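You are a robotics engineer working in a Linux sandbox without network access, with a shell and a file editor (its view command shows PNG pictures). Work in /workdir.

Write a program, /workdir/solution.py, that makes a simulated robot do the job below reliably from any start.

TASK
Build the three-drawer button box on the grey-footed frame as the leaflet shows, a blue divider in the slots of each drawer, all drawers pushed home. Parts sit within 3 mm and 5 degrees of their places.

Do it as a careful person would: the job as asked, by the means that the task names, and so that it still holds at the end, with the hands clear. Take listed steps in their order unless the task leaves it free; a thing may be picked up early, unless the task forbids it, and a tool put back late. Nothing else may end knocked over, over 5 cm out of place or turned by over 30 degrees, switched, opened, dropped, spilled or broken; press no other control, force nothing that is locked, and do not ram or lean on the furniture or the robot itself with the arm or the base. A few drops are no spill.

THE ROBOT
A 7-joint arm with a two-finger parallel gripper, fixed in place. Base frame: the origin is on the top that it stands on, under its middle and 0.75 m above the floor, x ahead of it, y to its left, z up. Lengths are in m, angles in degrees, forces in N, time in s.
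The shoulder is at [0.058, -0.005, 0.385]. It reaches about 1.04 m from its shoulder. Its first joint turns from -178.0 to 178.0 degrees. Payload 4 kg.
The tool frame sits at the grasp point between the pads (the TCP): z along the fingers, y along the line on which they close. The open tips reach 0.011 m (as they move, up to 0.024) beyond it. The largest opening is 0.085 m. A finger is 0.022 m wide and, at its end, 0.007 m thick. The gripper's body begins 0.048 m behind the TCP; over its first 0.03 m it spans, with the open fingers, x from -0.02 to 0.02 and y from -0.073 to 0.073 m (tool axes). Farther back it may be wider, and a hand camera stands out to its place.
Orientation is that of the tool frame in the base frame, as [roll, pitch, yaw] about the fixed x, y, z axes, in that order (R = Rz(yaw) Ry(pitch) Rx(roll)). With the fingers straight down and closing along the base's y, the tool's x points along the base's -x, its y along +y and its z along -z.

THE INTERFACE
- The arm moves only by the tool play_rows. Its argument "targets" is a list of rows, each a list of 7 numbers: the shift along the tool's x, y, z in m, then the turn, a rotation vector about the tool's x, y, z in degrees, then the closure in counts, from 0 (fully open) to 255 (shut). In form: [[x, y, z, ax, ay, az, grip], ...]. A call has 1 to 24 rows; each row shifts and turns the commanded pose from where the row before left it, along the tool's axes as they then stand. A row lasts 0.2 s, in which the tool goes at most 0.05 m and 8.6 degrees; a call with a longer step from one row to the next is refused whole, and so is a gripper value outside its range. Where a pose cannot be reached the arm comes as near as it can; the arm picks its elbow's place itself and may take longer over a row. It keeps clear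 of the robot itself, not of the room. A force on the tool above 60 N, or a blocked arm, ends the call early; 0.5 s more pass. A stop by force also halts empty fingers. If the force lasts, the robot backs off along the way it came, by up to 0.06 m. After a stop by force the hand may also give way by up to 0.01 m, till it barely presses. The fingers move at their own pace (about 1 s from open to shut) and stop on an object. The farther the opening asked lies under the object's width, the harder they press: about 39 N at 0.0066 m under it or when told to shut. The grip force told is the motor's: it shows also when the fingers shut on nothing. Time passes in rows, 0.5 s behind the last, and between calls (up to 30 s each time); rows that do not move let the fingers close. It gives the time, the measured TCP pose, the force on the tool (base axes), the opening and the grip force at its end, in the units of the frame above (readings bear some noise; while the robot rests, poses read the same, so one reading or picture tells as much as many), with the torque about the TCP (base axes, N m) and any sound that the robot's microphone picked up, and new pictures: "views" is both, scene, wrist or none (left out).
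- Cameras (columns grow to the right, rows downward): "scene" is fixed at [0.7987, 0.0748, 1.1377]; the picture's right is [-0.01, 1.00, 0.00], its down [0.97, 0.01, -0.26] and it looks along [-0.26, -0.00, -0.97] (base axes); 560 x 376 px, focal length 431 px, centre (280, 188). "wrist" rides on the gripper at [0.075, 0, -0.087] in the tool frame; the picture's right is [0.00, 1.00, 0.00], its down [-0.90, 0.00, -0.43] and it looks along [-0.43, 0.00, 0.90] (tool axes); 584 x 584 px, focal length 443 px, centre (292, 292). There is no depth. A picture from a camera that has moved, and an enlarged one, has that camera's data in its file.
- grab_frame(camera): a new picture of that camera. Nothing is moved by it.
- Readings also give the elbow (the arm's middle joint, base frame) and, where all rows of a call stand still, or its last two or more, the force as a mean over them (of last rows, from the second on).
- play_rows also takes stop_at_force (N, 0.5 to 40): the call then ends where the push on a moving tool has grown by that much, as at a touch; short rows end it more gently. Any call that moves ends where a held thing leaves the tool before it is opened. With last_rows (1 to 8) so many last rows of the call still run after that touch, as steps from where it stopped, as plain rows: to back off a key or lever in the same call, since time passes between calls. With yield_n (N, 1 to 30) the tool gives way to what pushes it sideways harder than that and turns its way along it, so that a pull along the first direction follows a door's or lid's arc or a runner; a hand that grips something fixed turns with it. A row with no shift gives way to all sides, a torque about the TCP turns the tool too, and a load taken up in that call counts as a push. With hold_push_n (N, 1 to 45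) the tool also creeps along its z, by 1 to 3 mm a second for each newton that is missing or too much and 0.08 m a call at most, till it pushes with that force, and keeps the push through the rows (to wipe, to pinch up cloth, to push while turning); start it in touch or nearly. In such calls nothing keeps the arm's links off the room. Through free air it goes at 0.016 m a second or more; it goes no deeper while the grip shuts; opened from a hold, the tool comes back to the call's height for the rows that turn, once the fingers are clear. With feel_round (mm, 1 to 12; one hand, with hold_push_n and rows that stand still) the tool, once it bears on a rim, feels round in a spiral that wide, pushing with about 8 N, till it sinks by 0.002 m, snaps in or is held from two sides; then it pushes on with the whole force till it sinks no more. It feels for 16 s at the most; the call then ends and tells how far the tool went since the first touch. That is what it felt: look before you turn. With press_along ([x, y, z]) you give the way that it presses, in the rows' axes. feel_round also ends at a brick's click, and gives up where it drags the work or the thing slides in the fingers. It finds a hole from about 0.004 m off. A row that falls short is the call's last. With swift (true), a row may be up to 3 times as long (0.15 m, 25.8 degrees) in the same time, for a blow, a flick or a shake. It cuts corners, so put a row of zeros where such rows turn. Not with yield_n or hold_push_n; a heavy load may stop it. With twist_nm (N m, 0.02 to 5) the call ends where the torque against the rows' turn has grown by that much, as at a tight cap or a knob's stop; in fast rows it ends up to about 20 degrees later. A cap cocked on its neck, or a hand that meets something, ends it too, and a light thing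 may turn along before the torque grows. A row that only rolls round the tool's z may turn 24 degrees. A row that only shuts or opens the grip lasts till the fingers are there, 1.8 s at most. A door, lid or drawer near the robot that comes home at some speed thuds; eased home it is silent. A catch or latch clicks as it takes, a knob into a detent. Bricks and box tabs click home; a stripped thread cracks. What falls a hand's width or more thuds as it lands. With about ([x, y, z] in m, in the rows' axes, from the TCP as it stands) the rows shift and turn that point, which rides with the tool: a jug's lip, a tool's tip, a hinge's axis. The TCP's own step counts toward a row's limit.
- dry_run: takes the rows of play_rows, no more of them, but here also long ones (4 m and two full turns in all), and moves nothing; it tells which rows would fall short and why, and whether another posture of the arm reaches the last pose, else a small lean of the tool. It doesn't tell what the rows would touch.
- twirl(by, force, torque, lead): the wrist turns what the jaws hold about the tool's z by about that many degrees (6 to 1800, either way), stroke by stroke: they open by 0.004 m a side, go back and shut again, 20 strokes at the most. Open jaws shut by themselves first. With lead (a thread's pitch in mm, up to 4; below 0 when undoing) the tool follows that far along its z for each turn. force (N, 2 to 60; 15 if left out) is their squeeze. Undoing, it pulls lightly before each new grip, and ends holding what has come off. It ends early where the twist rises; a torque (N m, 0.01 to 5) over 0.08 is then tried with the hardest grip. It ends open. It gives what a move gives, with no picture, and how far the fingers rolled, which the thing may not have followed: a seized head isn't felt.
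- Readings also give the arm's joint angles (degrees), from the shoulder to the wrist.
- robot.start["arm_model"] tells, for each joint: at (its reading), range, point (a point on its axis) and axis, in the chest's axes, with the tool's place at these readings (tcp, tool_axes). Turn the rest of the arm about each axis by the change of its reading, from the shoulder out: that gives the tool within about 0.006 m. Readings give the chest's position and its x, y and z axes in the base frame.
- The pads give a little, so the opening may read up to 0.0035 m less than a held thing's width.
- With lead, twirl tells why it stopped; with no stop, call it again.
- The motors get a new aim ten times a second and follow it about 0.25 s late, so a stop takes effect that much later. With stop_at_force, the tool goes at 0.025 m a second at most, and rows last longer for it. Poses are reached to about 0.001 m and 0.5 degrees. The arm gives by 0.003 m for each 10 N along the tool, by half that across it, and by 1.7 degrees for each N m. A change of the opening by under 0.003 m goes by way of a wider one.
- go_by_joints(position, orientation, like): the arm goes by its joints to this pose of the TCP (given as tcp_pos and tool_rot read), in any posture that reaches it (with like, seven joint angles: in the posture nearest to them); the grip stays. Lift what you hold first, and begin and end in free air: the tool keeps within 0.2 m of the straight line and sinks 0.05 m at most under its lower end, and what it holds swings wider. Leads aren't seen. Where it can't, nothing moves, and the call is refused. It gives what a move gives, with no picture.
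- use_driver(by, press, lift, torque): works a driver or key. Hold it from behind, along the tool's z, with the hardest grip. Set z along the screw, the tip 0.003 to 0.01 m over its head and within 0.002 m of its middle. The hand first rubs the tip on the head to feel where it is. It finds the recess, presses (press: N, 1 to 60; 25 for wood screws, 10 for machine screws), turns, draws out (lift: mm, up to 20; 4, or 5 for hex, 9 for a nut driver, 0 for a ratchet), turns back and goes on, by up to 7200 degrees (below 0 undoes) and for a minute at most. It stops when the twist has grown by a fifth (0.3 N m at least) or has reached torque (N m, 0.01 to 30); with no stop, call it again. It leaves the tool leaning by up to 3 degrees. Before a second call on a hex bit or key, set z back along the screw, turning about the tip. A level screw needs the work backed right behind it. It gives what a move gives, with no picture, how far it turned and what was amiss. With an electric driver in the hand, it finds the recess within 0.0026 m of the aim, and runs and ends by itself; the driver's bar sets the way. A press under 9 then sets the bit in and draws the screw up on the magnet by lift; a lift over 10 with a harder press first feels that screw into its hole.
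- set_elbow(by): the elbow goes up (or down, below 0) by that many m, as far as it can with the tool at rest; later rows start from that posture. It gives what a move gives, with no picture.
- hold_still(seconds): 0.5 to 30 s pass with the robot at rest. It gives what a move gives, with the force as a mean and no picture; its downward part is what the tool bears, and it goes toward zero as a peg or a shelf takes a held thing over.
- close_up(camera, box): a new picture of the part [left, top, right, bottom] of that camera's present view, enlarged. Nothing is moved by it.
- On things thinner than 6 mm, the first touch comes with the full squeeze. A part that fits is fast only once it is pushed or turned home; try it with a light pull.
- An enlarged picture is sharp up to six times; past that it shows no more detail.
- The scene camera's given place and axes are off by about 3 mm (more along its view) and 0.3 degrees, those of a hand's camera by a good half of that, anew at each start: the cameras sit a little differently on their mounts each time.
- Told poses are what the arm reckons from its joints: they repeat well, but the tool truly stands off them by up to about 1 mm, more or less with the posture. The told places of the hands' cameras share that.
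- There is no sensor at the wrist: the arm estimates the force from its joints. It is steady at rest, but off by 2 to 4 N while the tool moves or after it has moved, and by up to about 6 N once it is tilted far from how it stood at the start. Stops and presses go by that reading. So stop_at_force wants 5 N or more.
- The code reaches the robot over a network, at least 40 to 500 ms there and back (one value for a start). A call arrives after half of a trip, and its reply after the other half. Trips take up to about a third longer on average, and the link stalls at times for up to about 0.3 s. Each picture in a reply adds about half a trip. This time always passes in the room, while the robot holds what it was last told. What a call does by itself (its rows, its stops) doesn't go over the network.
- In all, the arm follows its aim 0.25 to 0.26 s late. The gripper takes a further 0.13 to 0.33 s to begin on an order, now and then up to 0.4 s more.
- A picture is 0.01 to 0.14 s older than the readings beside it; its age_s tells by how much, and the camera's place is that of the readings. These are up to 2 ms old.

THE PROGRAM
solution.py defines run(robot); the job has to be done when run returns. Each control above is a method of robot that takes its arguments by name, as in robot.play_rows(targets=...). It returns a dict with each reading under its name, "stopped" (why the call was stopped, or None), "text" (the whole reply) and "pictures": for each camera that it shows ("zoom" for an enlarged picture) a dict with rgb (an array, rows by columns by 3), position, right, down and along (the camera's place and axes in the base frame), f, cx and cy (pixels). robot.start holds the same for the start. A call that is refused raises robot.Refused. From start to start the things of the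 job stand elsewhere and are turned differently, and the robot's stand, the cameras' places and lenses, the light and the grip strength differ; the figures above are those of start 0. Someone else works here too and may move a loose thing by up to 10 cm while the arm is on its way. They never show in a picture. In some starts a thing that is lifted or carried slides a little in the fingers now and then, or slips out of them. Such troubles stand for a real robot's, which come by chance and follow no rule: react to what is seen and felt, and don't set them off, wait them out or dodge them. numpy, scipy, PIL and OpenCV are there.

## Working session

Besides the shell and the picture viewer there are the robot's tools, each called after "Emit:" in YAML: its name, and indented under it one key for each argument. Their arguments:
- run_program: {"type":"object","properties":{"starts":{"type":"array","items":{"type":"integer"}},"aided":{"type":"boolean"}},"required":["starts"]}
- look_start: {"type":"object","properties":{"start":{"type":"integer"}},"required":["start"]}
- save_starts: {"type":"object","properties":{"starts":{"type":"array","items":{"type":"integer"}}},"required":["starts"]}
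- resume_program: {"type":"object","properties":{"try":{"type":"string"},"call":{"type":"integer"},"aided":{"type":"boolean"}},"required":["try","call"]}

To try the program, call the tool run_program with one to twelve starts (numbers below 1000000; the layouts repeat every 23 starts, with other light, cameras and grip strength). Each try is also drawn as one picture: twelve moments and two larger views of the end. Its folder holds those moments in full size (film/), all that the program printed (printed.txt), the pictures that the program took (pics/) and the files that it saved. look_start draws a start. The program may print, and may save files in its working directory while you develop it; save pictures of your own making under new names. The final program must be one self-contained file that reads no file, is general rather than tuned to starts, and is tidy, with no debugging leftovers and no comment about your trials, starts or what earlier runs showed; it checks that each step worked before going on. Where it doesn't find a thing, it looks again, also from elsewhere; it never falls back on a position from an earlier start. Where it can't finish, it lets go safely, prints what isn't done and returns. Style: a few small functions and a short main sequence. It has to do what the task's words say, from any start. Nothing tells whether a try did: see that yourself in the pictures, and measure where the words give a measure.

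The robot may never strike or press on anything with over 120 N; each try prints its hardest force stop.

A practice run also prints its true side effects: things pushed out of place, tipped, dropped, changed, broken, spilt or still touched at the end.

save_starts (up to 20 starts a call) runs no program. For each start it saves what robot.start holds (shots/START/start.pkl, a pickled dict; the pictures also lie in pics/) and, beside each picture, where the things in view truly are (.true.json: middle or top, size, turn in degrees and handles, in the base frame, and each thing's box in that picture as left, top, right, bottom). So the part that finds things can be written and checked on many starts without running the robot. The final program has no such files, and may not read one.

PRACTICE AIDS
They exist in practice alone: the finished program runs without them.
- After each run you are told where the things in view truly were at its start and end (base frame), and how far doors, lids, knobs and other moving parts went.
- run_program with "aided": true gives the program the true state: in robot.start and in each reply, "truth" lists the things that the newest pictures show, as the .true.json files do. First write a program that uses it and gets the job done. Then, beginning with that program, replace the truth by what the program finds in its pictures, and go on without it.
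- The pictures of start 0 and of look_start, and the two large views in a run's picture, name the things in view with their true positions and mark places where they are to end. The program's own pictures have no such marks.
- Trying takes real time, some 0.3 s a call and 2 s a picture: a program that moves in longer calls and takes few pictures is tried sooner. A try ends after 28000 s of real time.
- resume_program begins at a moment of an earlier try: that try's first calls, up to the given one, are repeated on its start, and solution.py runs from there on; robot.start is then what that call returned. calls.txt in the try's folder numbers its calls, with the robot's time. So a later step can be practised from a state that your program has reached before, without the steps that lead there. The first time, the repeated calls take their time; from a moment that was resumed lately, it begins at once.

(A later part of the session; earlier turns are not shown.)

```bash
cd /workdir && cat src/c_survey.py src/d_arm.py
```

```text
# ---------------------------------------------------------------- finding things on the table

CELL = 8
GRID = np.stack(np.meshgrid(np.arange(-500, 1200, CELL), np.arange(-900, 1100, CELL), [0.0]), -1)[:, :, 0]
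LEANING = pose((0, -76, 0), (-30, 0, 0))                    # the leaflet, about its middle
BOX_SLANTS = [apply(spin(yaw), (slant, 0, 0)) for slant in (11, 24) for yaw in range(0, 360, 45)]
DIVIDER_SLANTS = [(0, 30, 0), (0, 50, 0), (0, 70, 0), (0, 90, 0), (14, 90, 14), (-14, 90, -14)]


def materials(view):
    """Per pixel: how much it looks like wood, like something grey, like something blue, and like an edge."""
    yellow, (grey, level) = view.image[..., 1], view.levels
    maps = np.dstack([yellow >= level, yellow < level, np.clip(grey - yellow - 0.1, 0, 0.3), norm(view.edge_field(1), axis=2)])
    return cv2.GaussianBlur(maps.astype(np.float32), (0, 0), 0.4 * CELL * view.scale(view.eye * [1, 1, 0]))


def table_maps(view, height):
    """The materials as they lie on a level plane at that height."""
    return cv2.split(sample(materials(view), view.project(GRID + [0, 0, height])))


def around(cells, inner, outer):
    """Mean of a map over a ring about each cell."""
    steps = np.arange(-(outer // CELL), outer // CELL + 1) * CELL
    radius = np.hypot(steps, steps[:, None])
    kernel = ((radius >= inner) & (radius <= outer)).astype(np.float32)
    return abs(cv2.filter2D(cells, -1, kernel / kernel.sum(), borderType=cv2.BORDER_CONSTANT))


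def peaks(score, least, count):
    top = (score >= cv2.dilate(score, np.ones((13, 13)))) & (score > least)
    return list(GRID[top][np.argsort(-score[top])[:count]])


def box_spots(view, height=25):
    wood, grey, _, edges = table_maps(view, height)
    return peaks(around(grey, 0, 56) ** 3 * around(wood, 80, 112) * around(edges, 40, 72) ** 0.5, 0.04, 12)


def divider_spots(view):
    wood, _, blue, _ = table_maps(view, 25)
    return peaks(around(blue, 0, 56) * around(wood, 0, 96), 0.0005, 4)


def find_leaflet(view):
    """The leaning sheet: print within its outline and wood along its foot and sides."""
    _, grey, _, edges = table_maps(view, 130)
    spots = peaks(around(grey * edges, 0, 136) * around(grey, 0, 136) ** 2, 0, 3)
    cells = np.vstack([GRID[::2, ::2][norm(GRID[::2, ::2] - spot, axis=2) < 200] for spot in spots])[:, None]
    wood, grey, _, edges = cv2.split(materials(view))
    printed = cv2.GaussianBlur(grey * edges, (0, 0), 20 * view.scale(spots[0]))
    inside = [(x, 0, z) for x in np.linspace(-195, 195, 9) for z in np.linspace(15, 290, 7)]
    outside = [(x, 0, -15) for x in range(-200, 201, 40)] + [(x, 0, z) for x in (-225, 225) for z in range(15, 200, 40)]
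    best = []
    for yaw in range(0, 360, 5):
        rest = spin(yaw) @ LEANING
        ray = view.eye - cells[:, 0]
        facing = np.clip(-ray @ rest[:3, 1] / norm(ray, axis=1), 0, 1)
        score = facing * (sample(printed - 0.1 * grey - wood, view.project(cells + apply(rest, inside))).sum(1)
                          + sample(0.5 * wood - printed, view.project(cells + apply(rest, outside))).sum(1))
        best.append((score.max(), pose(cells[score.argmax(), 0]) @ rest))
    return locate(view, Thing('leaflet', max(best, key=lambda pair: pair[0])[1]), (24, 24, 0, 0, 0, 6))


def has_foot(view, frame):
    """Whether there is grey foot, not wood, beside the walls of a frame."""
    rim = apply(frame.pose, [(x, y, 0.2) for x in (-67, 67) for y in range(-36, 37, 8)])
    yellow = sample(view.image, view.project(rim)[None])[0, ~frame.hides(rim, view.eye), 1]
    return 2 * np.sum(yellow < np.mean(view.levels)) > len(yellow)


def blue_only(view, known):
    """The view with all edges blurred away but those of blue things that aren't known yet."""
    blue = functools.reduce(lambda rest, thing: rest & ~view.outline(thing.grown(2)), known, view.blue)
    keep = cv2.GaussianBlur(cv2.dilate(np.float32(blue), np.ones((13, 13))), (0, 0), 3)
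    smooth, result = cv2.GaussianBlur(view.image, (0, 0), 12), copy.copy(view)
    result.image, result.fields = smooth + keep[..., None] * (view.image - smooth), {}
    return result


def blueness(view, thing):
    inside = view.outline(thing)
    return np.sum(view.blue & inside) / (inside.sum() + 1)


def settled(view, thing):
    """A fallen part's fit, made level if it nearly is; a divider's cut corners tell which way round it lies."""
    up = thing.pose[2, :3]
    turn = np.degrees(np.cross(np.round(up), up))
    result = thing.turned(turn) if abs(up).max() > 0.999 else thing
    if thing.kind == 'divider':
        flipped = thing.turned((180, 0, 0))
        if (up[2] < 0) if abs(up[2]) > 0.9 else blueness(view, flipped) > blueness(view, thing):
            result = result.turned((180, 0, 0))
    result.share, result.surplus = thing.share, thing.surplus
    return result


def identify_fallen(view, spot, kind, others, reach):
    """The best fit near a spot for a part that lies flat or at a slant."""
    part = Thing(kind, pose())
    slants, height = (DIVIDER_SLANTS, 9) if kind == 'divider' else (BOX_SLANTS, 0)
    rests = [part.turned(slant).resting((0, 0, height)) for slant in slants]
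    fits = [locate_fallen(view, guess, others) for guess in guesses(view, spot, rests, others, reach, 8)]
    for fit in fits:
        if fit.corners[:, 2].min() < -25 or kind == 'divider' and blueness(view, fit) < 0.7:
            fit.surplus = -np.inf
    return settled(view, max(fits, key=lambda t: t.surplus))


# ---------------------------------------------------------------- measuring the part in the hand

def strip_marks(view, tool):
    """A held divider shows edge-on as a blue strip. Gives the rows of its ends and of its crease, NaN where unseen."""
    columns = np.arange(-24, 25) + int(view.centre[0])
    weight = np.clip(view.levels[0] - view.image[:, columns, 1] - 0.13, 0, 0.1)
    rows, line = np.arange(len(weight)), weight @ columns / (weight.sum(1) + 1e-9)
    slope = np.gradient(sample(view.image, np.c_[line, rows][None])[0], axis=0)
    slope = norm(slope - cv2.blur(slope, (1, 15)), axis=1)
    front, back = view.project(apply(tool, [(11, 0, 20), (-11, 0, -12)]))[:, 1].astype(int)
    bare = rows[weight.sum(1) < 0.1]
    top, bottom = bare[bare < front].max(initial=-1), bare[bare > back].min(initial=len(rows))
    inner = rows[top + 9:front - 30]
    crease = inner[slope[inner].argmax()] if slope[inner].max(initial=0) > 0.02 else np.nan
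    return np.array([top + 0.5 if 0 <= top < front - 1 else np.nan,
                     bottom - 0.5 if back + 1 < bottom < len(rows) else np.nan, crease])


def slid_divider(view, held, tool, others):
    """The least slide in the fingers that accounts for the divider's marks, unless two of them are where they were.
    The crease is faint and easily mistaken, so it counts only if it nearly agrees."""
    corners, marks = np.array(list(itertools.product((0,), (54.3, -54.3), (38, 3)))), strip_marks(view, tool)
    if any(thing.hides(apply(held.pose, corners[1::2]), view.eye).any() for thing in others):
        corners[1::2], marks[2] = corners[::2], np.nan

    def slid(slide):
        return shifted(held, tool, (slide[0], 0, slide[1], 0, slide[2], 0))

    def misses(slide):
        rows = view.project(apply(slid(slide).pose, corners))[:, 1]
        top, bottom, crease = [rows.min(), rows.max(), rows[::2].min()] - marks
        return np.array([top, bottom, 3 * np.tanh(crease / 3)])

    if np.sum(abs(misses(np.zeros(3))) < 1.5) >= 2:
        return held
    fit = slid(least_squares(lambda slide: np.r_[np.nan_to_num(misses(slide)), slide / (3, 6, 3)], np.zeros(3)).x)
    if fit.error(held.pose) > 10:
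        raise Slid('the divider has moved in the fingers')
    return fit


def slid_box(view, held, tool, others):
    """The small slide in the fingers that accounts for a box part's traced edges, if enough of them show."""
    fit = polish(view, held, tool, SLIDING, others)
    if fit.count < 35:
        return held
    if fit.share < 0.65:
        fit = max((locate(view, shifted(held, tool, (0, 0, sunk, 0, turn, 0)), (2, 0, 2, 0, 1, 0), others, SLIDING, tool)
                   for sunk in (0, 3, 6) for turn in (-2, 0, 2)), key=lambda t: t.surplus - t.error(held.pose) / 3)
        if fit.share < 0.78 or fit.error(held.pose) > 7:
            raise Slid(f'the {held.kind} has moved in the fingers')
    return fit


def traced(view, thing):
    """The thing with only the edges that the view shows clearly, each moved to just where it shows."""
    points, directions = view.visible(thing)
    pixels, normals, _ = view.sight(thing, pose())
    miss, contrast = view.nearest_edges(pixels, normals, 2.5)
    points, clear = apply(view.to_camera, points), (contrast > 0.025) & (abs(miss) < 2)
    points[:, :2] += miss[:, None] * normals * points[:, 2:] / view.focal
    edges = apply(inv(view.to_camera @ thing.pose), points[clear]), directions[clear] @ thing.pose[:3, :3]
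    return Thing(thing.kind, thing.pose, thing.boxes, edges)


def in_hand(view, held, tool, others):
    """Where the held part is. A slide counts if it is too large for noise and suits the part's edges as well."""
    divider = held.kind == 'divider'
    firm = locate(view, held, (0, 3 * divider, 0, 0, 0, 0), others, FIRM, tool)
    slid = (slid_divider if divider else slid_box)(view, firm, tool, others)
    if slid.error(firm.pose) < (1.3 if divider else 0.6):
        return firm
    slid = polish(view, slid, tool, FIRM, others)
    return slid if slid.share > firm.share - 0.06 else firm

# ---------------------------------------------------------------- the arm

SHOULDER = np.array([58, -5, 385.0])
UPPER_ARM, FOREARM, WRIST = 420.8, 314.4, 309.5
MOUNT = pose((75, 0, -87), (0, -25.49, 0)) @ spin(90)       # the wrist camera in the tool frame
PLAY = 15                                                   # how much wider than a part the fingers open
STILL = np.zeros(6)


def pointing(position, direction, lean=0):
    """Fingers down, the camera side facing that direction, and the fingertips leaning toward it."""
    return pose(position, (0, 0, direction)) @ pose(turn=(180, 0, 0)) @ pose(turn=(0, lean, 0))


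def hand(tool, width=18, inner=None):
    """The gripper, its camera and the wrist at that tool pose and opening."""
    half = width / 2
    inner = half if inner is None else inner
    return Thing('hand', tool, block((-11, 11), (inner, half + 15), (-16, min(24, 27.6 - width / 5)), 'y')
                 + block((-20, 20), (inner, half + 34), (-38, -16), 'y')
                 + block((-20, 20), (inner, max(64, half + 34)), (-56, -38), 'y') + block((-20, 20), (-64, 64), (-95, -56))
                 + block((-56, 40), (-45, 45), (-360, -90)) + block((40, 102), (-45, 45), (-170, -90))
                 + block((40, 102), (-22, 22), (-170, -78)))


def wrist_of(tool):
    """From the shoulder to the middle of the wrist."""
    return apply(tool, (0, 0, -WRIST)) - SHOULDER


def facing_of(tool):
    return heading(tool[:3, 1]) + 90


def posture(tool):
    """Roughly the joint angles that reach a tool pose with the elbow up."""
    wrist = wrist_of(tool)
    span, bearing = np.clip(norm(wrist), 200, 730), heading(wrist)
    elbow = np.arccos((span ** 2 - UPPER_ARM ** 2 - FOREARM ** 2) / (2 * UPPER_ARM * FOREARM))
    shoulder = np.arccos(wrist[2] / norm(wrist)) - np.arcsin(FOREARM * np.sin(elbow) / span)
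    fingers = (spin(-bearing) @ tool)[:3, 2]
    bend = wrap(np.degrees(np.arctan2(fingers[0], fingers[2]) - shoulder - elbow))
    return np.array([bearing, np.degrees(shoulder), 0, np.degrees(elbow), 0, bend, wrap(facing_of(tool) - bearing)])


def strain(tool):
    """How near a tool pose is to the arm's limits; infinite where it is beyond them."""
    span, joints, lean = norm(wrist_of(tool)), posture(tool), np.degrees(np.arccos(min(1, -tool[2, 2])))
    room = np.array([(span - 262) / 60, (724 - span) / 50, (105 - abs(joints[5])) / 20,
                     (158 - lean / 2 - abs(joints[6])) / 35])
    return np.inf if room.min() < 0 else 2 * (np.clip(1 - room, 0, 1) ** 2).sum()


def within_reach(tool):
    """The tool pose, moved toward or away from the shoulder as far as the arm needs."""
    wrist = wrist_of(tool)
    radius = np.sqrt(max(np.clip(norm(wrist), 262, 724) ** 2 - wrist[2] ** 2, 0))
    return moved(tool, (*(wrist[:2] * (radius / norm(wrist[:2]) - 1)), 0))


def route(start, end):
    """Tool poses along a straight line, turning the way round that the last joint allows."""
    first, last = posture(start), posture(end)
    turn = last[6] - first[6] + wrap(last[0] - first[0])
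    tilt = offset(spin(turn) @ start, end)[3:]
    shift = end[:3, 3] - start[:3, 3]
    count = int(max(norm(shift) / 36, np.hypot(turn, norm(tilt)) / 7.5)) + 1
    return [pose(start[:3, 3] + s * shift, (0, 0, s * turn)) @ moved(start, -start[:3, 3]) @ pose(turn=s * tilt)
            for s in np.arange(count + 1) / count]


class Arm:
    """The robot's controls, with its newest readings."""

    def __init__(self, robot):
        self.robot, self.closure, self.lens = robot, 0, robot.start['pictures']['wrist']
        self.note(robot.start)
        self.levels = {camera: View(picture, pose()).levels for camera, picture in robot.start['pictures'].items()}
        pads = locate(View(self.lens, MOUNT), Thing('pads', pose()), (7, 7, 9, 0, 0, 0), slack=np.repeat([5, 1e-3], 3))
        self.mount = inv(pads.pose) @ MOUNT     # where the camera truly sits, by how it sees the open fingers

    def note(self, reply):
        self.tool = pose(1000 * np.array(reply['tcp_pos']))
        self.tool[:3, :3] = Rotation.from_euler('xyz', reply['tool_rot'], degrees=True).as_matrix()
        self.width, self.joints = 1000 * reply['gripper_width'], np.array(reply['joint angles'])
        self.elbow = 1000 * np.array(reply['elbow'])
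        return reply

    def play(self, rows, **options):
        """Runs rows of shift and turn; gives the last reply, whose 'stopped' tells of an early end."""
        for first in range(0, len(rows), 24):
            targets = [[*map(float, row / [1000, 1000, 1000, 1, 1, 1]), self.closure] for row in rows[first:first + 24]]
            reply = self.note(self.robot.play_rows(targets=targets, **options))
            if reply['stopped']:
                break
        return reply

    def rows(self, poses, step):
        """Rows through the poses; a pose given twice makes a pause."""
        rows = []
        for start, end in zip([self.tool, *poses], poses):
            way = offset(start, end)
            count = int(max(norm(way[:3]) / step, norm(way[3:]) / min(8, step))) + 1
            stops = [start @ pose(way[:3] * k / count, way[3:] * k / count) for k in range(count + 1)]
            rows += [offset(a, b) for a, b in zip(stops, stops[1:])]
        return rows

    def follow(self, *poses, step=45):
        stopped = self.play(self.rows(poses, step) + [STILL])['stopped']
        if stopped or norm(offset(self.tool, poses[-1])[:3]) > 25:
            raise Trouble(stopped or 'the arm did not get there')

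    def glide(self, path):
        """Follows a long path in stages. The elbow swings out to the side as the hand turns, and is raised again."""
        stage = [path[0]]
        for count, where in enumerate(path, 1):
            stage.append(where)
            if abs(posture(where)[6] - posture(stage[0])[6]) > 40 or count == len(path):
                self.follow(*stage)
                stage = [where]
                if abs(apply(spin(-heading(wrist_of(self.tool))), self.elbow - SHOULDER)[1]) > 75:
                    self.note(self.robot.set_elbow(by=0.3))

    def settle(self, goal):
        """Takes out what is left of the way to a near goal."""
        for _ in range(3):
            if abs(offset(self.tool, goal) / [2, 2, 3, 1, 1, 1]).max() > 0.12:
                self.follow(goal, goal)

    def ease(self, *poses, step=2.5, force=8):
        """Moves gently through the poses and stops at a touch; gives how far short it ended."""
        self.play(self.rows(poses, step) + [STILL], stop_at_force=force)
        return norm(offset(self.tool, poses[-1])[:3])

    def grip(self, width):
        closure = int(np.clip(255 - 3 * width, 0, 255))
        if closure != self.closure:
            self.closure = closure
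            self.play([STILL])

    def release(self):
        if self.closure == 255:
            self.grip(max(self.width, 3) + PLAY)

    def swing(self, goal):
        """Goes by the joints, high in free air, and ends with the elbow up and the wrist unwound."""
        try:
            self.note(self.robot.go_by_joints(
                position=(goal[:3, 3] / 1000).tolist(), like=posture(goal).tolist(),
                orientation=Rotation.from_matrix(goal[:3, :3]).as_euler('xyz', degrees=True).tolist()))
        except self.robot.Refused:
            self.glide([within_reach(where) for where in route(self.tool, goal)])

    def view(self, camera, box=None):
        """A new picture, or an enlarged part of one."""
        if box is None:
            picture = self.play([STILL], views=camera)['pictures'][camera]
        else:
            picture = self.robot.close_up(camera=camera, box=box)['pictures']['zoom']
        where = self.tool @ self.mount
        if camera == 'scene':
            where = pose(1000 * np.asarray(picture['position']))
            axes = np.array([picture['right'], picture['down'], picture['along']])
            where[:3, :3] = Rotation.from_matrix(axes.T).as_matrix()
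        return View(picture, where, [hand(self.tool, self.width)], self.levels[camera])
```

```bash
cd /workdir && cat src/e_plan.py
```

```text
# ---------------------------------------------------------------- planning

Wall = collections.namedtuple('Wall', 'middle along shifts depths side width', defaults=(0, 3))
Grasp = collections.namedtuple('Grasp', 'cost opened closed roll width')    # the tool in the part's frame
Target = collections.namedtuple('Target', 'host seat pull', defaults=(0,))  # a drawer goes in `pull` short of its seat
Plan = collections.namedtuple('Plan', 'cost part grasp target', defaults=(np.inf, None, None, None))

# Walls to pinch: the middle of the edge, its direction, shifts along it, depths of the fingertips, the side to come from.
FRAME_WALLS = [Wall((x, y, 50), 90 * (y == 0), (0, 22 if y else 15), (34, 22)) for x, y in ((58, 0), (-58, 0), (0, 58.5))]
WALLS = {
    'frame': FRAME_WALLS,
    'base': FRAME_WALLS,
    'tray': [Wall((x, y, 26), 90 * (y == 0), (0, 20), (18,)) for x, y in ((58, 0), (-58, 0), (0, 58.5), (0, -58.5))],
    'drawer': [Wall((0, -56.5, 43), 0, (37, 34), (23, 17)), Wall((0, 56.5, 43), 0, (24,), (23,)),
               Wall((53.5, 0, 43), 90, (0, 25), (23,)), Wall((-53.5, 0, 43), 90, (0, 25), (23,))],
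    'divider': [Wall((0, 0, 38), 90, (0, 20, 32), (21, 14, 9)), Wall((0, 0, 0), 90, (0, 32), (14,), 180),
                *(Wall((side / 60, 0, 19), 90, (0, 15, 32), (5.2, 3.7), side, 38) for side in (90, -90))],
}
# How a part can be set down, from the best, as turns and a height. All but the first are for dividers:
# on an end, flat, or flat from just above the table.
RESTS = [([(0, 0, 0)], 0), ([(90, 0, 0), (-90, 0, 0)], 0), ([(0, 90, 0), (0, -90, 0)], 0), ([(0, 90, 0), (0, -90, 0)], 18)]


@functools.cache
def grasps(kind):
    """Ways to pinch a part. For more reach the hand may lean along the wall, or across it, which tips
    the part up as the fingers close; a divider that is taken by its two long edges stays as it lies."""
    found, part = [], Thing(kind, pose())
    for wall in WALLS[kind]:
        for shift, depth, turn, lean in itertools.product(sorted({*wall.shifts, *np.negative(wall.shifts)}), wall.depths,
                                                          (0, 180), (0, 15, -15, 30, -30, 45, -45)):
            pinch = (pose(wall.middle, (0, 0, wall.along)) @ pose(turn=(wall.side, 0, 0))
                     @ pose((shift, 0, -depth / 2), (0, 0, turn)))
            tool = pointing((0, 0, -depth / 2), 0, lean)
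            tool = moved(tool, (-14 * tool[0, 2], 0, 11 * abs(tool[2, 0]) - 24 * tool[2, 2]))
            if hand(pinch @ tool, wall.width + PLAY, wall.width / 2 + 1).grown((2, 0, 2)).gap([part]) < 0.2:
                continue
            cost = abs(lean) / 15 + abs(abs(shift) - wall.shifts[0]) / 20 + (wall.depths[0] - depth) / 4
            cost += 1.5 * (shift * np.cos(np.radians(turn)) > 20)       # the camera would look past its end
            for roll in (0, 10, -10, 20, -20, 28, -28):
                sunk = abs(np.sin(np.radians(roll))) * (wall.width - 3) / 2
                opened = pinch @ pose(turn=(roll, 0, 0)) @ raised(tool, -sunk)
                closed = opened if sunk else pinch @ tool
                tips_up = (opened @ inv(closed))[2, 3] > 0 or kind == 'divider'
                if not roll or tips_up and hand(opened, wall.width + PLAY).gap([part]) > 1.5:
                    found.append(Grasp(cost + abs(roll) * 0.6, opened, closed, abs(roll), wall.width))
    return sorted(found, key=lambda grasp: grasp.cost)


def effort(tool, width, things):
    """How awkward it is to come down to a tool pose among those things; infinite where it can't be done."""
    cost = strain(tool) + strain(raised(tool, 60)) if tool[2, 2] < -0.6 else np.inf
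    if cost == np.inf:
        return cost
    gap = min(hand(raised(tool, height), width + PLAY, 1.5).gap(things) for height in (0, 60, 130))
    return cost + 10 / gap if gap > 2 else np.inf


def goal_of(target):
    return target.seat if target.host is None else target.host.pose @ target.seat


def entry_of(target):
    return goal_of(target) @ pose((0, -target.pull, 0))


def placing_effort(job, part, tool, width, target):
    """Effort of putting a part on a target, with the tool at that pose in the part's frame."""
    ends = [entry_of(target), goal_of(target)] if target.pull else [goal_of(target)]
    cost = max(effort(end @ tool, width, job.things(part)) for end in ends) + (30 - target.pull) / 10 * (target.pull > 0)
    others = job.things(part, *job.stack * (target.host is not None))
    return cost if cost < np.inf and part.at(entry_of(target)).gap(others) > 3 else np.inf


def targets_for(job, kind):
    """The ways in which a part of that kind can go onto the box."""
    host = job.stack[-1] if kind == 'divider' else job.top_frame
    turns = (0, 180) if kind in ('divider', 'tray') else (0,)
    pulls = (30, 15, 4) if kind == 'drawer' else (0,)
    return [Target(host, pose(SEATS[kind], (0, 0, turn)), pull) for turn in turns for pull in pulls]


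def picks(job, part):
    """The grasps by which a part can be taken as it lies, each with its cost."""
    things = job.things(part)
    for grasp in grasps(part.kind):
        cost = grasp.cost + effort(part.pose @ grasp.opened, grasp.width, things)
        if cost < np.inf:
            yield Plan(cost, part, grasp)


def best_transfer(job, starts, targets):
    """The cheapest plan that goes on from one of the picks, given by rising grasp cost, to one of the targets."""
    best = Plan()
    for cost, part, grasp, _ in starts:
        if grasp.cost > best.cost:
            break
        for target in targets if cost < best.cost else ():
            plan = Plan(cost + placing_effort(job, part, grasp.closed, grasp.width, target), part, grasp, target)
            best = cheapest([best, plan])
    return best


def cheapest(plans):
    return min([Plan(), *plans], key=lambda plan: plan.cost)


def direct_plan(job, kind, more_targets=()):
    targets = [*targets_for(job, kind), *more_targets]
    return cheapest(best_transfer(job, picks(job, part), targets) for part in job.loose if part.kind == kind)


def free_spots(job, part):
    """A few spots of bare table, apart from each other, with room for the part; the handiest first."""
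    cells = GRID[::2, ::2][around(job.wood, 0, 88)[::2, ::2] > 0.95]
    awkward = abs(norm((cells - SHOULDER)[:, :2], axis=1) - 480) + norm(cells - job.stack[0].middle, axis=1) / 3
    things, spots = job.things(part, job.fixed['table']), []
    room = 40 if part.kind == 'divider' else 12
    for spot in cells[np.argsort(awkward)]:
        if len(spots) < 5 and all(norm(spot - other) > 70 for other in spots):
            if all(part.at(spin(yaw)).resting(spot).gap(things) > room for yaw in (0, 45, 90, 135)):
                spots.append(spot)
    return spots


def rests_at(part, spots):
    """Targets that set a part down at those spots: one list for each way in which it can rest, from the best."""
    return [[Target(None, part.at(spin(yaw) @ pose(turn=turn)).resting(spot + (0, 0, height)).pose)
             for spot in spots for turn in turns for yaw in range(0, 360, 45)]
            for turns, height in RESTS[:None if part.kind == 'divider' else 1]]


def detour_plan(job, kind):
    """A plan that sets down the part itself, a neighbour or the bare base elsewhere, so that the step can be done.
    For a fallen divider it is enough that it can go on from there to a better way of resting."""
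    def cost_with(part, where, more_targets=()):
        here, part.pose = part.pose, where
        cost, part.pose = direct_plan(job, kind, more_targets).cost, here
        return cost

    movable = sorted((t for t in job.loose if t.kind != 'divider'), key=lambda t: norm(t.middle - job.stack[0].middle))
    in_the_way = [t for t in movable if cost_with(t, raised(t.pose, 2000)) < np.inf]
    for part in in_the_way + [t for t in job.loose if t.kind == kind] + job.stack * (job.done == 0):
        starts = list(picks(job, part))
        for rank, targets in enumerate(rests_at(part, free_spots(job, part)) * bool(starts)):
            plans = []
            for target in targets:
                plan = best_transfer(job, starts, [target])
                if plan.part is not None and sum(p.cost < np.inf for p in plans) < 6:
                    spot = part.at(target.seat).middle * (1, 1, 0)
                    better = itertools.chain(*rests_at(part, [spot])[:min(rank, 2)])
                    plans.append(plan._replace(cost=plan.cost + cost_with(part, target.seat, better)))
            if cheapest(plans).part is not None:
                return cheapest(plans)
    return Plan()


def clear_height(job, path, doubt=0):
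    """The path, lifted where the hand or its load would otherwise pass close to something.
    What can be moved counts as larger by the doubt."""
    things = [t if t in job.fixed.values() else t.grown(doubt) for t in job.things(job.held)]
    margin = 12 if job.held is None else 20
    for floor in range(int(min(p[2, 3] for p in path)), 520, 12):
        lifted = [within_reach(raised(p, max(0, floor - p[2, 3]))) for p in path]
        if all(job.gap_at(p, things) > margin for p in lifted):
            return lifted
    raise Trouble('no free way')


def viewpoint(job, thing, tool):
    """A pose a little above the tool pose, and turned like it, that gives a good view of the thing."""
    def cost(where):
        camera = Camera(job.arm.lens, where @ MOUNT, job.carried_at(where))
        _, normals, motion = camera.sight(thing, pose(thing.middle), job.things(thing, job.held), 2)
        rate = np.einsum('ni,nij->nj', normals, motion)
        spread = np.sqrt(np.trace(inv(rate.T @ rate + np.diag(RESTING ** -2))))
        cut_off = np.mean(abs(camera.project(thing.grown(8).corners) - camera.centre).max(1) > camera.centre.min())
        return 3 * spread + 60 / (len(rate) + 1) + 3 * cut_off + norm(where[:3, 3] - tool[:3, 3]) / 150

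    level = spin(facing_of(tool))
    spots = [within_reach(moved(tool, apply(level, shift))) for shift in
             itertools.product((-90, -45, 0, 45), (-100, -50, 0, 50, 100), (35, 65, 100, 150))]
    things = job.things(job.held)
    free = [s for s in spots if min(job.gap_at(s, things), job.gap_at(s, [thing.grown((60, 60, 0))])) > 15]
    return min(free, key=cost, default=within_reach(raised(tool, 200)))
```

```bash
cd /workdir && cat src/f_job.py
```

```text
# ---------------------------------------------------------------- looking

class Job:
    """What is known of the table: fixed things, loose parts, the box so far, and the part in the hand."""

    def __init__(self, robot):
        self.arm, self.loose, self.stack = Arm(robot), [], []
        self.fixed = {kind: Thing(kind, pose()) for kind in ('stand', 'table')}
        self.held = self.grip = self.plan = self.dropped = self.wood = None
        self.rests = []         # where the held part is set down if it doesn't go onto the box
        self.box_seen = False
        self.misses = 0         # how often the present step's part has been tried in its seat

    @property
    def done(self):
        return max(0, len(self.stack) - 1)

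    @property
    def top_frame(self):
        return [t for t in self.stack if t.kind in ('base', 'frame')][-1]

    @property
    def known(self):
        return self.loose + self.stack * self.box_seen

    def things(self, *without):
        return [t for t in [*self.fixed.values(), *self.loose, *self.stack] if t not in without]

    def carried_at(self, tool):
        return [hand(tool, max(18, self.arm.width))] + ([] if self.held is None else [self.held.at(tool @ self.grip)])

    def gap_at(self, tool, things):
        return min(carried.gap(things) for carried in self.carried_at(tool))

    def missing(self):
        needed = collections.Counter(STEPS[self.done:] + [self.done] * (not self.box_seen))
        return needed - collections.Counter(t.kind for t in [*self.loose, self.held] if t)

    def move(self, thing, where):
        """Takes a thing's new pose; a frame of the box takes the whole box along."""
        thing.pose = where
        if thing in self.stack:
            for part, place in zip(self.stack, PLACES):
                part.pose = where @ pose(place - PLACES[self.stack.index(thing)])

    def add(self, thing):
        if thing.kind == self.done:
            self.stack, self.box_seen = self.stack or [Thing('base', thing.pose)], True
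            self.move(self.stack[0], thing.pose)
        else:
            self.loose.append(thing)

    def forget(self, thing):
        if thing in self.stack:
            self.box_seen = False
        self.loose = [t for t in self.loose if t is not thing]


def close_up(job, camera, view, spot):
    half = int(min(125 * view.scale(spot), view.size.min() / 2 - 1))
    u, v = np.clip(view.project(spot), half, view.size - half - 1).astype(int).tolist()
    close = job.arm.view(camera, [u - half, v - half, u + half, v + half])
    close.blockers = view.blockers
    return close


def levelled(thing, height):
    return thing.at(pose((*thing.pose[:2, 3], height), (0, 0, heading(thing.pose[:3, 0]))))


def search_boxes(job, camera, view):
    """Identifies what stands at each likely spot, until no box part is missing."""
    frame, tray, drawer = (Thing(kind, pose()) for kind in ('frame', 'tray', 'drawer'))
    box = Thing(job.done, pose((0, 0, 8)))
    spots = box_spots(view)
    if job.done and not job.box_seen:
        spots = [job.stack[0].middle] + box_spots(view, job.stack[-1].middle[2] * 0.7) + spots
    for spot in spots:
        if set(job.missing()) - {'divider'} and all(norm((t.middle - spot)[:2]) > 60 for t in job.known):
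            close = close_up(job, camera, view, spot + (0, 0, 25))
            found = identify(close, spot, [frame, tray, drawer, box], job.known, reach=36)
            if found.kind in ('frame', 0):
                found = identify(close, found.middle, [box if has_foot(close, found) else frame], job.known, reach=12)
            if found.share > GOOD and found.kind in job.missing():
                job.add(levelled(found, 8 * (found.kind == job.done)))


def search_dividers(job, camera, view):
    """Picks the dividers out of each blue spot; the three standing ones tell where their rack is."""
    for spot in divider_spots(view):
        if 'divider' not in job.missing():
            return
        close = close_up(job, camera, view, spot + (0, 0, 25))
        while 'divider' in job.missing():
            dividers = [t for t in job.known if t.kind == 'divider']
            blue = blue_only(close, dividers)
            found = identify(blue, spot, [Thing('divider', pose((0, 0, 6)))], job.known, reach=66)
            rest = levelled(found, 6)
            if 'rack' in job.fixed:
                fallen = identify_fallen(blue, spot, 'divider', job.known, reach=66)
                if fallen.surplus > found.surplus + 10:
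                    found = rest = fallen
            if found.share < 0.5 or found.surplus < 10:
                break
            job.add(rest)
            if len(dividers) == 2 and 'rack' not in job.fixed and not job.done:
                middle = np.mean([t.middle for t in dividers + [rest]], 0) * (1, 1, 0)
                job.fixed['rack'] = Thing('rack', pose(middle, (0, 0, heading(rest.pose[:3, 0]))))


def search_dropped(job, camera, view):
    """Looks for a box part at a slant, below where it left the hand."""
    if job.dropped is not None and job.dropped.kind in set(job.missing()) - {'divider'}:
        spot = job.dropped.middle * (1, 1, 0)
        found = identify_fallen(close_up(job, camera, view, spot + (0, 0, 25)), spot, job.dropped.kind, job.known, 66)
        if found.share > GOOD and found.surplus > 40:
            job.add(found)


def wall_behind(leaflet, rack):
    """The room's wall is just behind the leaflet's prop, and runs along the table as the rack does."""
    yaw = heading(leaflet.pose[:3, 0])
    yaw += wrap(4 * (heading(rack.pose[:3, 0]) - yaw)) / 4
    return Thing('wall', pose(leaflet.middle * (1, 1, 0), (0, 0, yaw)))


def park(job, turn, lean):
    """Draws the arm in toward its stand, clear of the scene camera's view, with the wrist camera looking out."""
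    arm = job.arm
    bearing = np.clip(heading(1000 * np.array(arm.robot.start['pictures']['scene']['position']) - SHOULDER) + turn, -100, 70)
    goal = pointing(apply(spin(bearing), (360, 0, 450)) + SHOULDER * (1, 1, 0), bearing, lean)
    if arm.tool[2, 3] < 360:
        arm.follow(within_reach(raised(arm.tool, 360 - arm.tool[2, 3])))
    if hand(goal, arm.width).gap(job.fixed.values()) > 30:
        arm.swing(goal)


def survey(job):
    """Looks for everything that is missing, with both cameras and from one place after another."""
    for place in [None] * bool(job.stack) + [(0, 25), (-50, 35), (50, 35), (0, 55), (0, 0)]:
        if place:
            park(job, *place)
        else:
            travel(job, within_reach(raised(job.arm.tool, 140)))
        for camera in ('scene', 'wrist') if place else ('wrist', 'scene'):
            view = job.arm.view(camera)
            view.blockers = job.carried_at(job.arm.tool)
            if camera == 'scene' and place:
                job.wood = table_maps(view, 0)[0]
                leaflet = find_leaflet(view)
                if leaflet.share > GOOD:
                    job.fixed['leaflet'] = leaflet.grown(8)
            for search in (search_boxes, search_dropped, search_dividers):
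                search(job, camera, view)
            if 'leaflet' in job.fixed and 'rack' in job.fixed:
                job.fixed['wall'] = wall_behind(job.fixed['leaflet'], job.fixed['rack'])
            if not job.missing() and 'leaflet' in job.fixed:
                return


def look(job):
    """A wrist view, with the held part measured anew in it, since it may slide in the fingers."""
    view, tool, part = job.arm.view('wrist'), job.arm.tool, job.held
    if part is not None:
        if job.arm.width < 1:
            raise Trouble('the hand is empty')
        fit = in_hand(view, part.at(tool @ job.grip), tool, job.things())
        if fit.count and fit.share < 0.4:
            raise Slid(f'the {part.kind} cannot be made out in the fingers')
        part.pose, job.grip = fit.pose, inv(tool) @ fit.pose
        view.blockers.append(fit.grown(1))
    return view


def refresh(job, view, things, reach, slack=RESTING):
    """Measures anew those of the things that the view shows well."""
    for thing in things:
        fit = locate(view, thing, (reach, reach, 0, 0, 0, 2), job.things(thing), slack)
        if fit.share > GOOD and fit.surplus > 25:
            thing.pose = fit.pose


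def refresh_drawer(job, view, drawer):
    """Measures the box's top drawer anew. If it has come out, it counts as a loose part again."""
    home, out = (locate(view, drawer, (1.5, reach, 0, 0, 0, 2), job.things(drawer), KNOWN, drawer.pose) for reach in (1.5, 24))
    if out.share > max(GOOD, home.share + 0.1) and out.error(drawer.pose) > 3:
        drawer.pose = out.pose
        job.loose.append(job.stack.pop())
        raise Trouble('the drawer has come out')
    refresh(job, view, [drawer], 1.5, KNOWN)


def sight(job, thing, tool, doubt=(100, 100, 0)):
    """Goes to look at a thing with the hand turned as at that tool pose, and measures it.
    A drawer of the box is found by way of its frame."""
    travel(job, viewpoint(job, thing, tool), doubt)
    view, outer = look(job), job.top_frame if thing in job.stack else thing
    perched = thing.kind == 'divider' and thing.gap(job.stack) > 5      # it may stand on the rack, or on the table
    fit = locate(view, outer, (16, 16, 12 * perched, 0, 0, 7), job.things(outer))
    if thing in job.loose and (fit.share < 0.85 or not thing.upright):
        fallen = settled(view, locate_fallen(view, fit, job.things(thing)))
        fit = fallen if fallen.share > fit.share + 0.1 or not thing.upright else fit
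    if fit.share < GOOD:
        job.forget(thing)
        raise Trouble(f'the {thing.kind} is not where it was')
    job.move(outer, fit.pose)
    if thing is not outer:
        refresh_drawer(job, view, thing)
    refresh(job, view, [t for t in job.loose if t is not thing and t.kind != 'divider'], 10)
    return view


# ---------------------------------------------------------------- handling

DITHERS = [(0, 0, 0), (0, 0, 0), (0.8, 0, 0), (-0.8, 0, 0), (0, -0.8, 0)]     # added to the aim, try by try


def travel(job, goal, doubt=0, down=True):
    """Goes up, across just clear of everything, and down to the goal, or else stays above it."""
    job.arm.glide(clear_height(job, route(job.arm.tool, goal), doubt))
    if down:
        job.arm.follow(goal, goal)


def pinch(job, part, grasp):
    """Closes the fingers on a part; gives the part as it should then be."""
    arm, tool = job.arm, part.pose @ grasp.opened
    travel(job, tool, down=False)
    arm.grip(grasp.width + PLAY)
    feel = 4 * (grasp.width > 3)        # beside a flat divider, the fingertips feel for what it lies on
    if arm.ease(raised(tool, -feel), step=5) > 3 + 1.5 * feel:
        raise Trouble(f'the fingers met something on the way to the {part.kind}')
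    if feel:
        arm.follow(raised(arm.tool, 1.2))
    miss = offset(tool, arm.tool) * (1, 0, 1, 0, 1, 0)
    arm.grip(0)
    job.forget(part)
    if not 0.9 * grasp.width - 1.2 < arm.width < grasp.width + 2.5 + grasp.roll / 3:
        raise Trouble(f'the fingers did not close on the {part.kind} as they should')
    return part.at(arm.tool @ inv(grasp.closed @ pose(miss[:3], miss[3:])))


def unwind(job, tool):
    """Takes the twist out of the arm, if it has grown, on the way to high above a tool pose."""
    arm = job.arm
    if abs(arm.joints[2]) > 50 or abs(arm.joints[4]) > 90:
        arm.follow(within_reach(raised(arm.tool, 360 - arm.tool[2, 3])))
        arm.swing(within_reach(raised(tool, 360 - tool[2, 3])))


def fetch(job, plan):
    """Pinches the plan's part, notes how it shows in the fingers, and lifts it off."""
    arm, part, grasp, believed = job.arm, plan.part, plan.grasp, plan.part.pose
    unwind(job, part.pose @ grasp.opened)
    sight(job, part, raised(part.pose @ grasp.opened, 20))
    if part.error(believed) > 35 or effort(part.pose @ grasp.opened, grasp.width, job.things(part)) == np.inf:
        raise Trouble(f'the {part.kind} lies otherwise than it seemed')
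    fit = pinch(job, part, grasp)
    if part.kind != 'divider':
        view, slack = arm.view('wrist'), FIRM + SLIDING * (0.5 + grasp.roll / 8)
        fit = locate(view, fit, (0, 2, 0, 0, 0, 0), job.things(part), FIRM, arm.tool)
        fit = traced(view, locate(view, fit, (1.5, 0, grasp.roll / 8, 0, 0, 0), (), slack, arm.tool))
    job.held, job.plan, job.grip, part.edges = part, plan, inv(arm.tool) @ fit.pose, fit.edges
    job.rests = [plan.target] * (plan.target.host is None)
    if part.kind != 'divider' and part.upright and part.corners[:, 2].min() < 5:
        job.rests.append(Target(None, part.pose))
        job.wood[norm((GRID - part.middle)[..., :2], axis=2) < 90] = 1
    arm.follow(raised(arm.tool, 20), step=8)


def let_go(job, where):
    part, job.held = job.held, None
    part.pose, part.edges = where, None
    job.arm.release()
    if part in job.stack:
        job.box_seen = True
    else:
        job.loose.append(part)


def resting_place(job):
    """Where the held part can be set down: as planned, where it came from, on a bare spot, or straight below."""
    part, below = job.held, job.held.at(job.arm.tool @ job.grip)
    start = [Plan(0, part, job.plan.grasp._replace(closed=inv(job.grip)))]
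    for targets in [[rest] for rest in job.rests] + rests_at(part, free_spots(job, part)):
        plan = best_transfer(job, start, targets)
        if plan.part is not None:
            return plan.target.seat
    return below.resting(below.middle * (1, 1, 0)).pose


def set_down(job):
    """Lowers the held part until it bears, allowing that it may hang low in the fingers, and lets go."""
    place = resting_place(job)
    travel(job, raised(place, 45) @ inv(job.grip), (0, 0, 45), down=False)
    job.arm.ease(raised(place, -1) @ inv(job.grip), step=4, force=10)
    let_go(job, place)


def way_in(kind, target):
    """Offsets from the seat, in the axes of the host, through which a part goes home.
    A close-fitting part goes in tilted, its low end first and then against its wall, which makes room for the other."""
    out = -target.pull
    if kind == 'drawer':
        return [pose((-2.3, out, 54), (0, 4, 0)), *2 * [pose((-2.3, out, 45.5), (0, 4, 0))],
                *2 * [pose((0.9, out, 45.5), (0, 4, 0))], pose((1.2, out, 39)), pose((0, out, 30)), pose((0, out, 2)),
                *3 * [pose((0, 0.8, 2))], pose((0, 0.8, -1))]
    if kind == 'divider':
        return [pose((0, -3, 46), (-5, 0, 0)), *2 * [pose((0, -3, 37), (-5, 0, 0))],
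                *2 * [pose((0, 0.7, 37), (-5, 0, 0))], pose((0, 1, 32)), pose((0, 0.7, -1))]
    return [pose((0, 0, 13)), pose((0, 0, -1))]


def insert(job, target):
    """Lowers the held part into its seat, sliding a drawer home, and checks that it sits there."""
    arm, part, way = job.arm, job.held, way_in(job.held.kind, target)

    def tool_at(step):
        return target.host.pose @ pose(DITHERS[job.misses % len(DITHERS)]) @ step @ target.seat @ inv(job.grip)

    sight(job, target.host, raised(tool_at(way[0]), -10))
    travel(job, raised(tool_at(way[0]), 4))
    refresh(job, look(job), [target.host], 3, KNOWN)
    arm.settle(tool_at(way[0]))
    arm.ease(*map(tool_at, way[1:]))
    job.misses += 1
    look(job)
    if part.error(goal_of(target)) > 3.5:
        raise Trouble(f'the {part.kind} did not go home')


def in_place(job, part, target):
    """Whether the part that was let go is seen to sit in its place."""
    view = sight(job, part, job.arm.tool, 0)
    if part.kind in ('drawer', 'divider'):
        refresh(job, view, [target.host], 3, KNOWN)
    free, seated = (polish(view, part.at(p), p, KNOWN, job.things(part)) for p in (part.pose, goal_of(target)))
    if seated.share > free.share - 0.05:    # seen nearly edge-on, a part fits several poses alike
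        part.pose = seated.pose
    return part.error(goal_of(target)) < 2.8


def install(job):
    """Puts the held part onto the box, in the handiest way that its grip allows."""
    part, width = job.held, job.plan.grasp.width
    target = min(targets_for(job, part.kind), key=lambda t: placing_effort(job, part, inv(job.grip), width, t))
    insert(job, target)
    let_go(job, part.pose)
    if not any(in_place(job, part, target) for _ in range(2)):
        raise Trouble(f'the {part.kind} is not in its place')
    job.forget(part)
    job.stack.append(part)
    job.misses = 0


def attempt(job, kind):
    """One go at a step of the leaflet: its part is put in, or something is set down to make that possible."""
    if job.missing():
        survey(job)
    if not job.box_seen:
        raise Trouble('the grey-footed frame is not to be seen')
    if job.held is None:
        plan = direct_plan(job, kind)
        plan = detour_plan(job, kind) if plan.part is None else plan
        if plan.part is None:
            raise Trouble(f'no way to take a {kind} to the box')
        fetch(job, plan)
    if job.plan.target.host is None or job.held.kind != kind:
        set_down(job)
    else:
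        install(job)


def recover(job, put_back):
    """Gets the hand clear, and sets a held part down if asked to."""
    arm = job.arm
    if job.held is not None and arm.width < 1:
        job.dropped, job.held = job.held.at(arm.tool @ job.grip), None
    if job.held is None:
        arm.release()
    arm.follow(clear_height(job, [arm.tool])[0], step=10)
    if put_back and job.held is not None:
        set_down(job)


def build(job):
    """Works through the steps; a part that has slid, or missed its seat three times, is gripped anew."""
    goes, trouble = collections.Counter(), None
    while job.done < len(STEPS) and goes[job.done] < 14:
        goes[job.done] += 1
        try:
            if trouble:
                recover(job, put_back=isinstance(trouble, Slid) or job.misses % 3 == 0 < job.misses)
            trouble = attempt(job, STEPS[job.done])
        except Trouble as error:
            print(f'Step {job.done + 1}: {error}')
            trouble = error


def run(robot):
    job = Job(robot)
    build(job)
    with contextlib.suppress(Trouble):
        recover(job, put_back=True)
    with contextlib.suppress(Trouble):
        job.arm.follow(within_reach(raised(job.arm.tool, 100)))
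    if job.done < len(STEPS):
        print('Not done:', ', '.join(STEPS[job.done:]))
```

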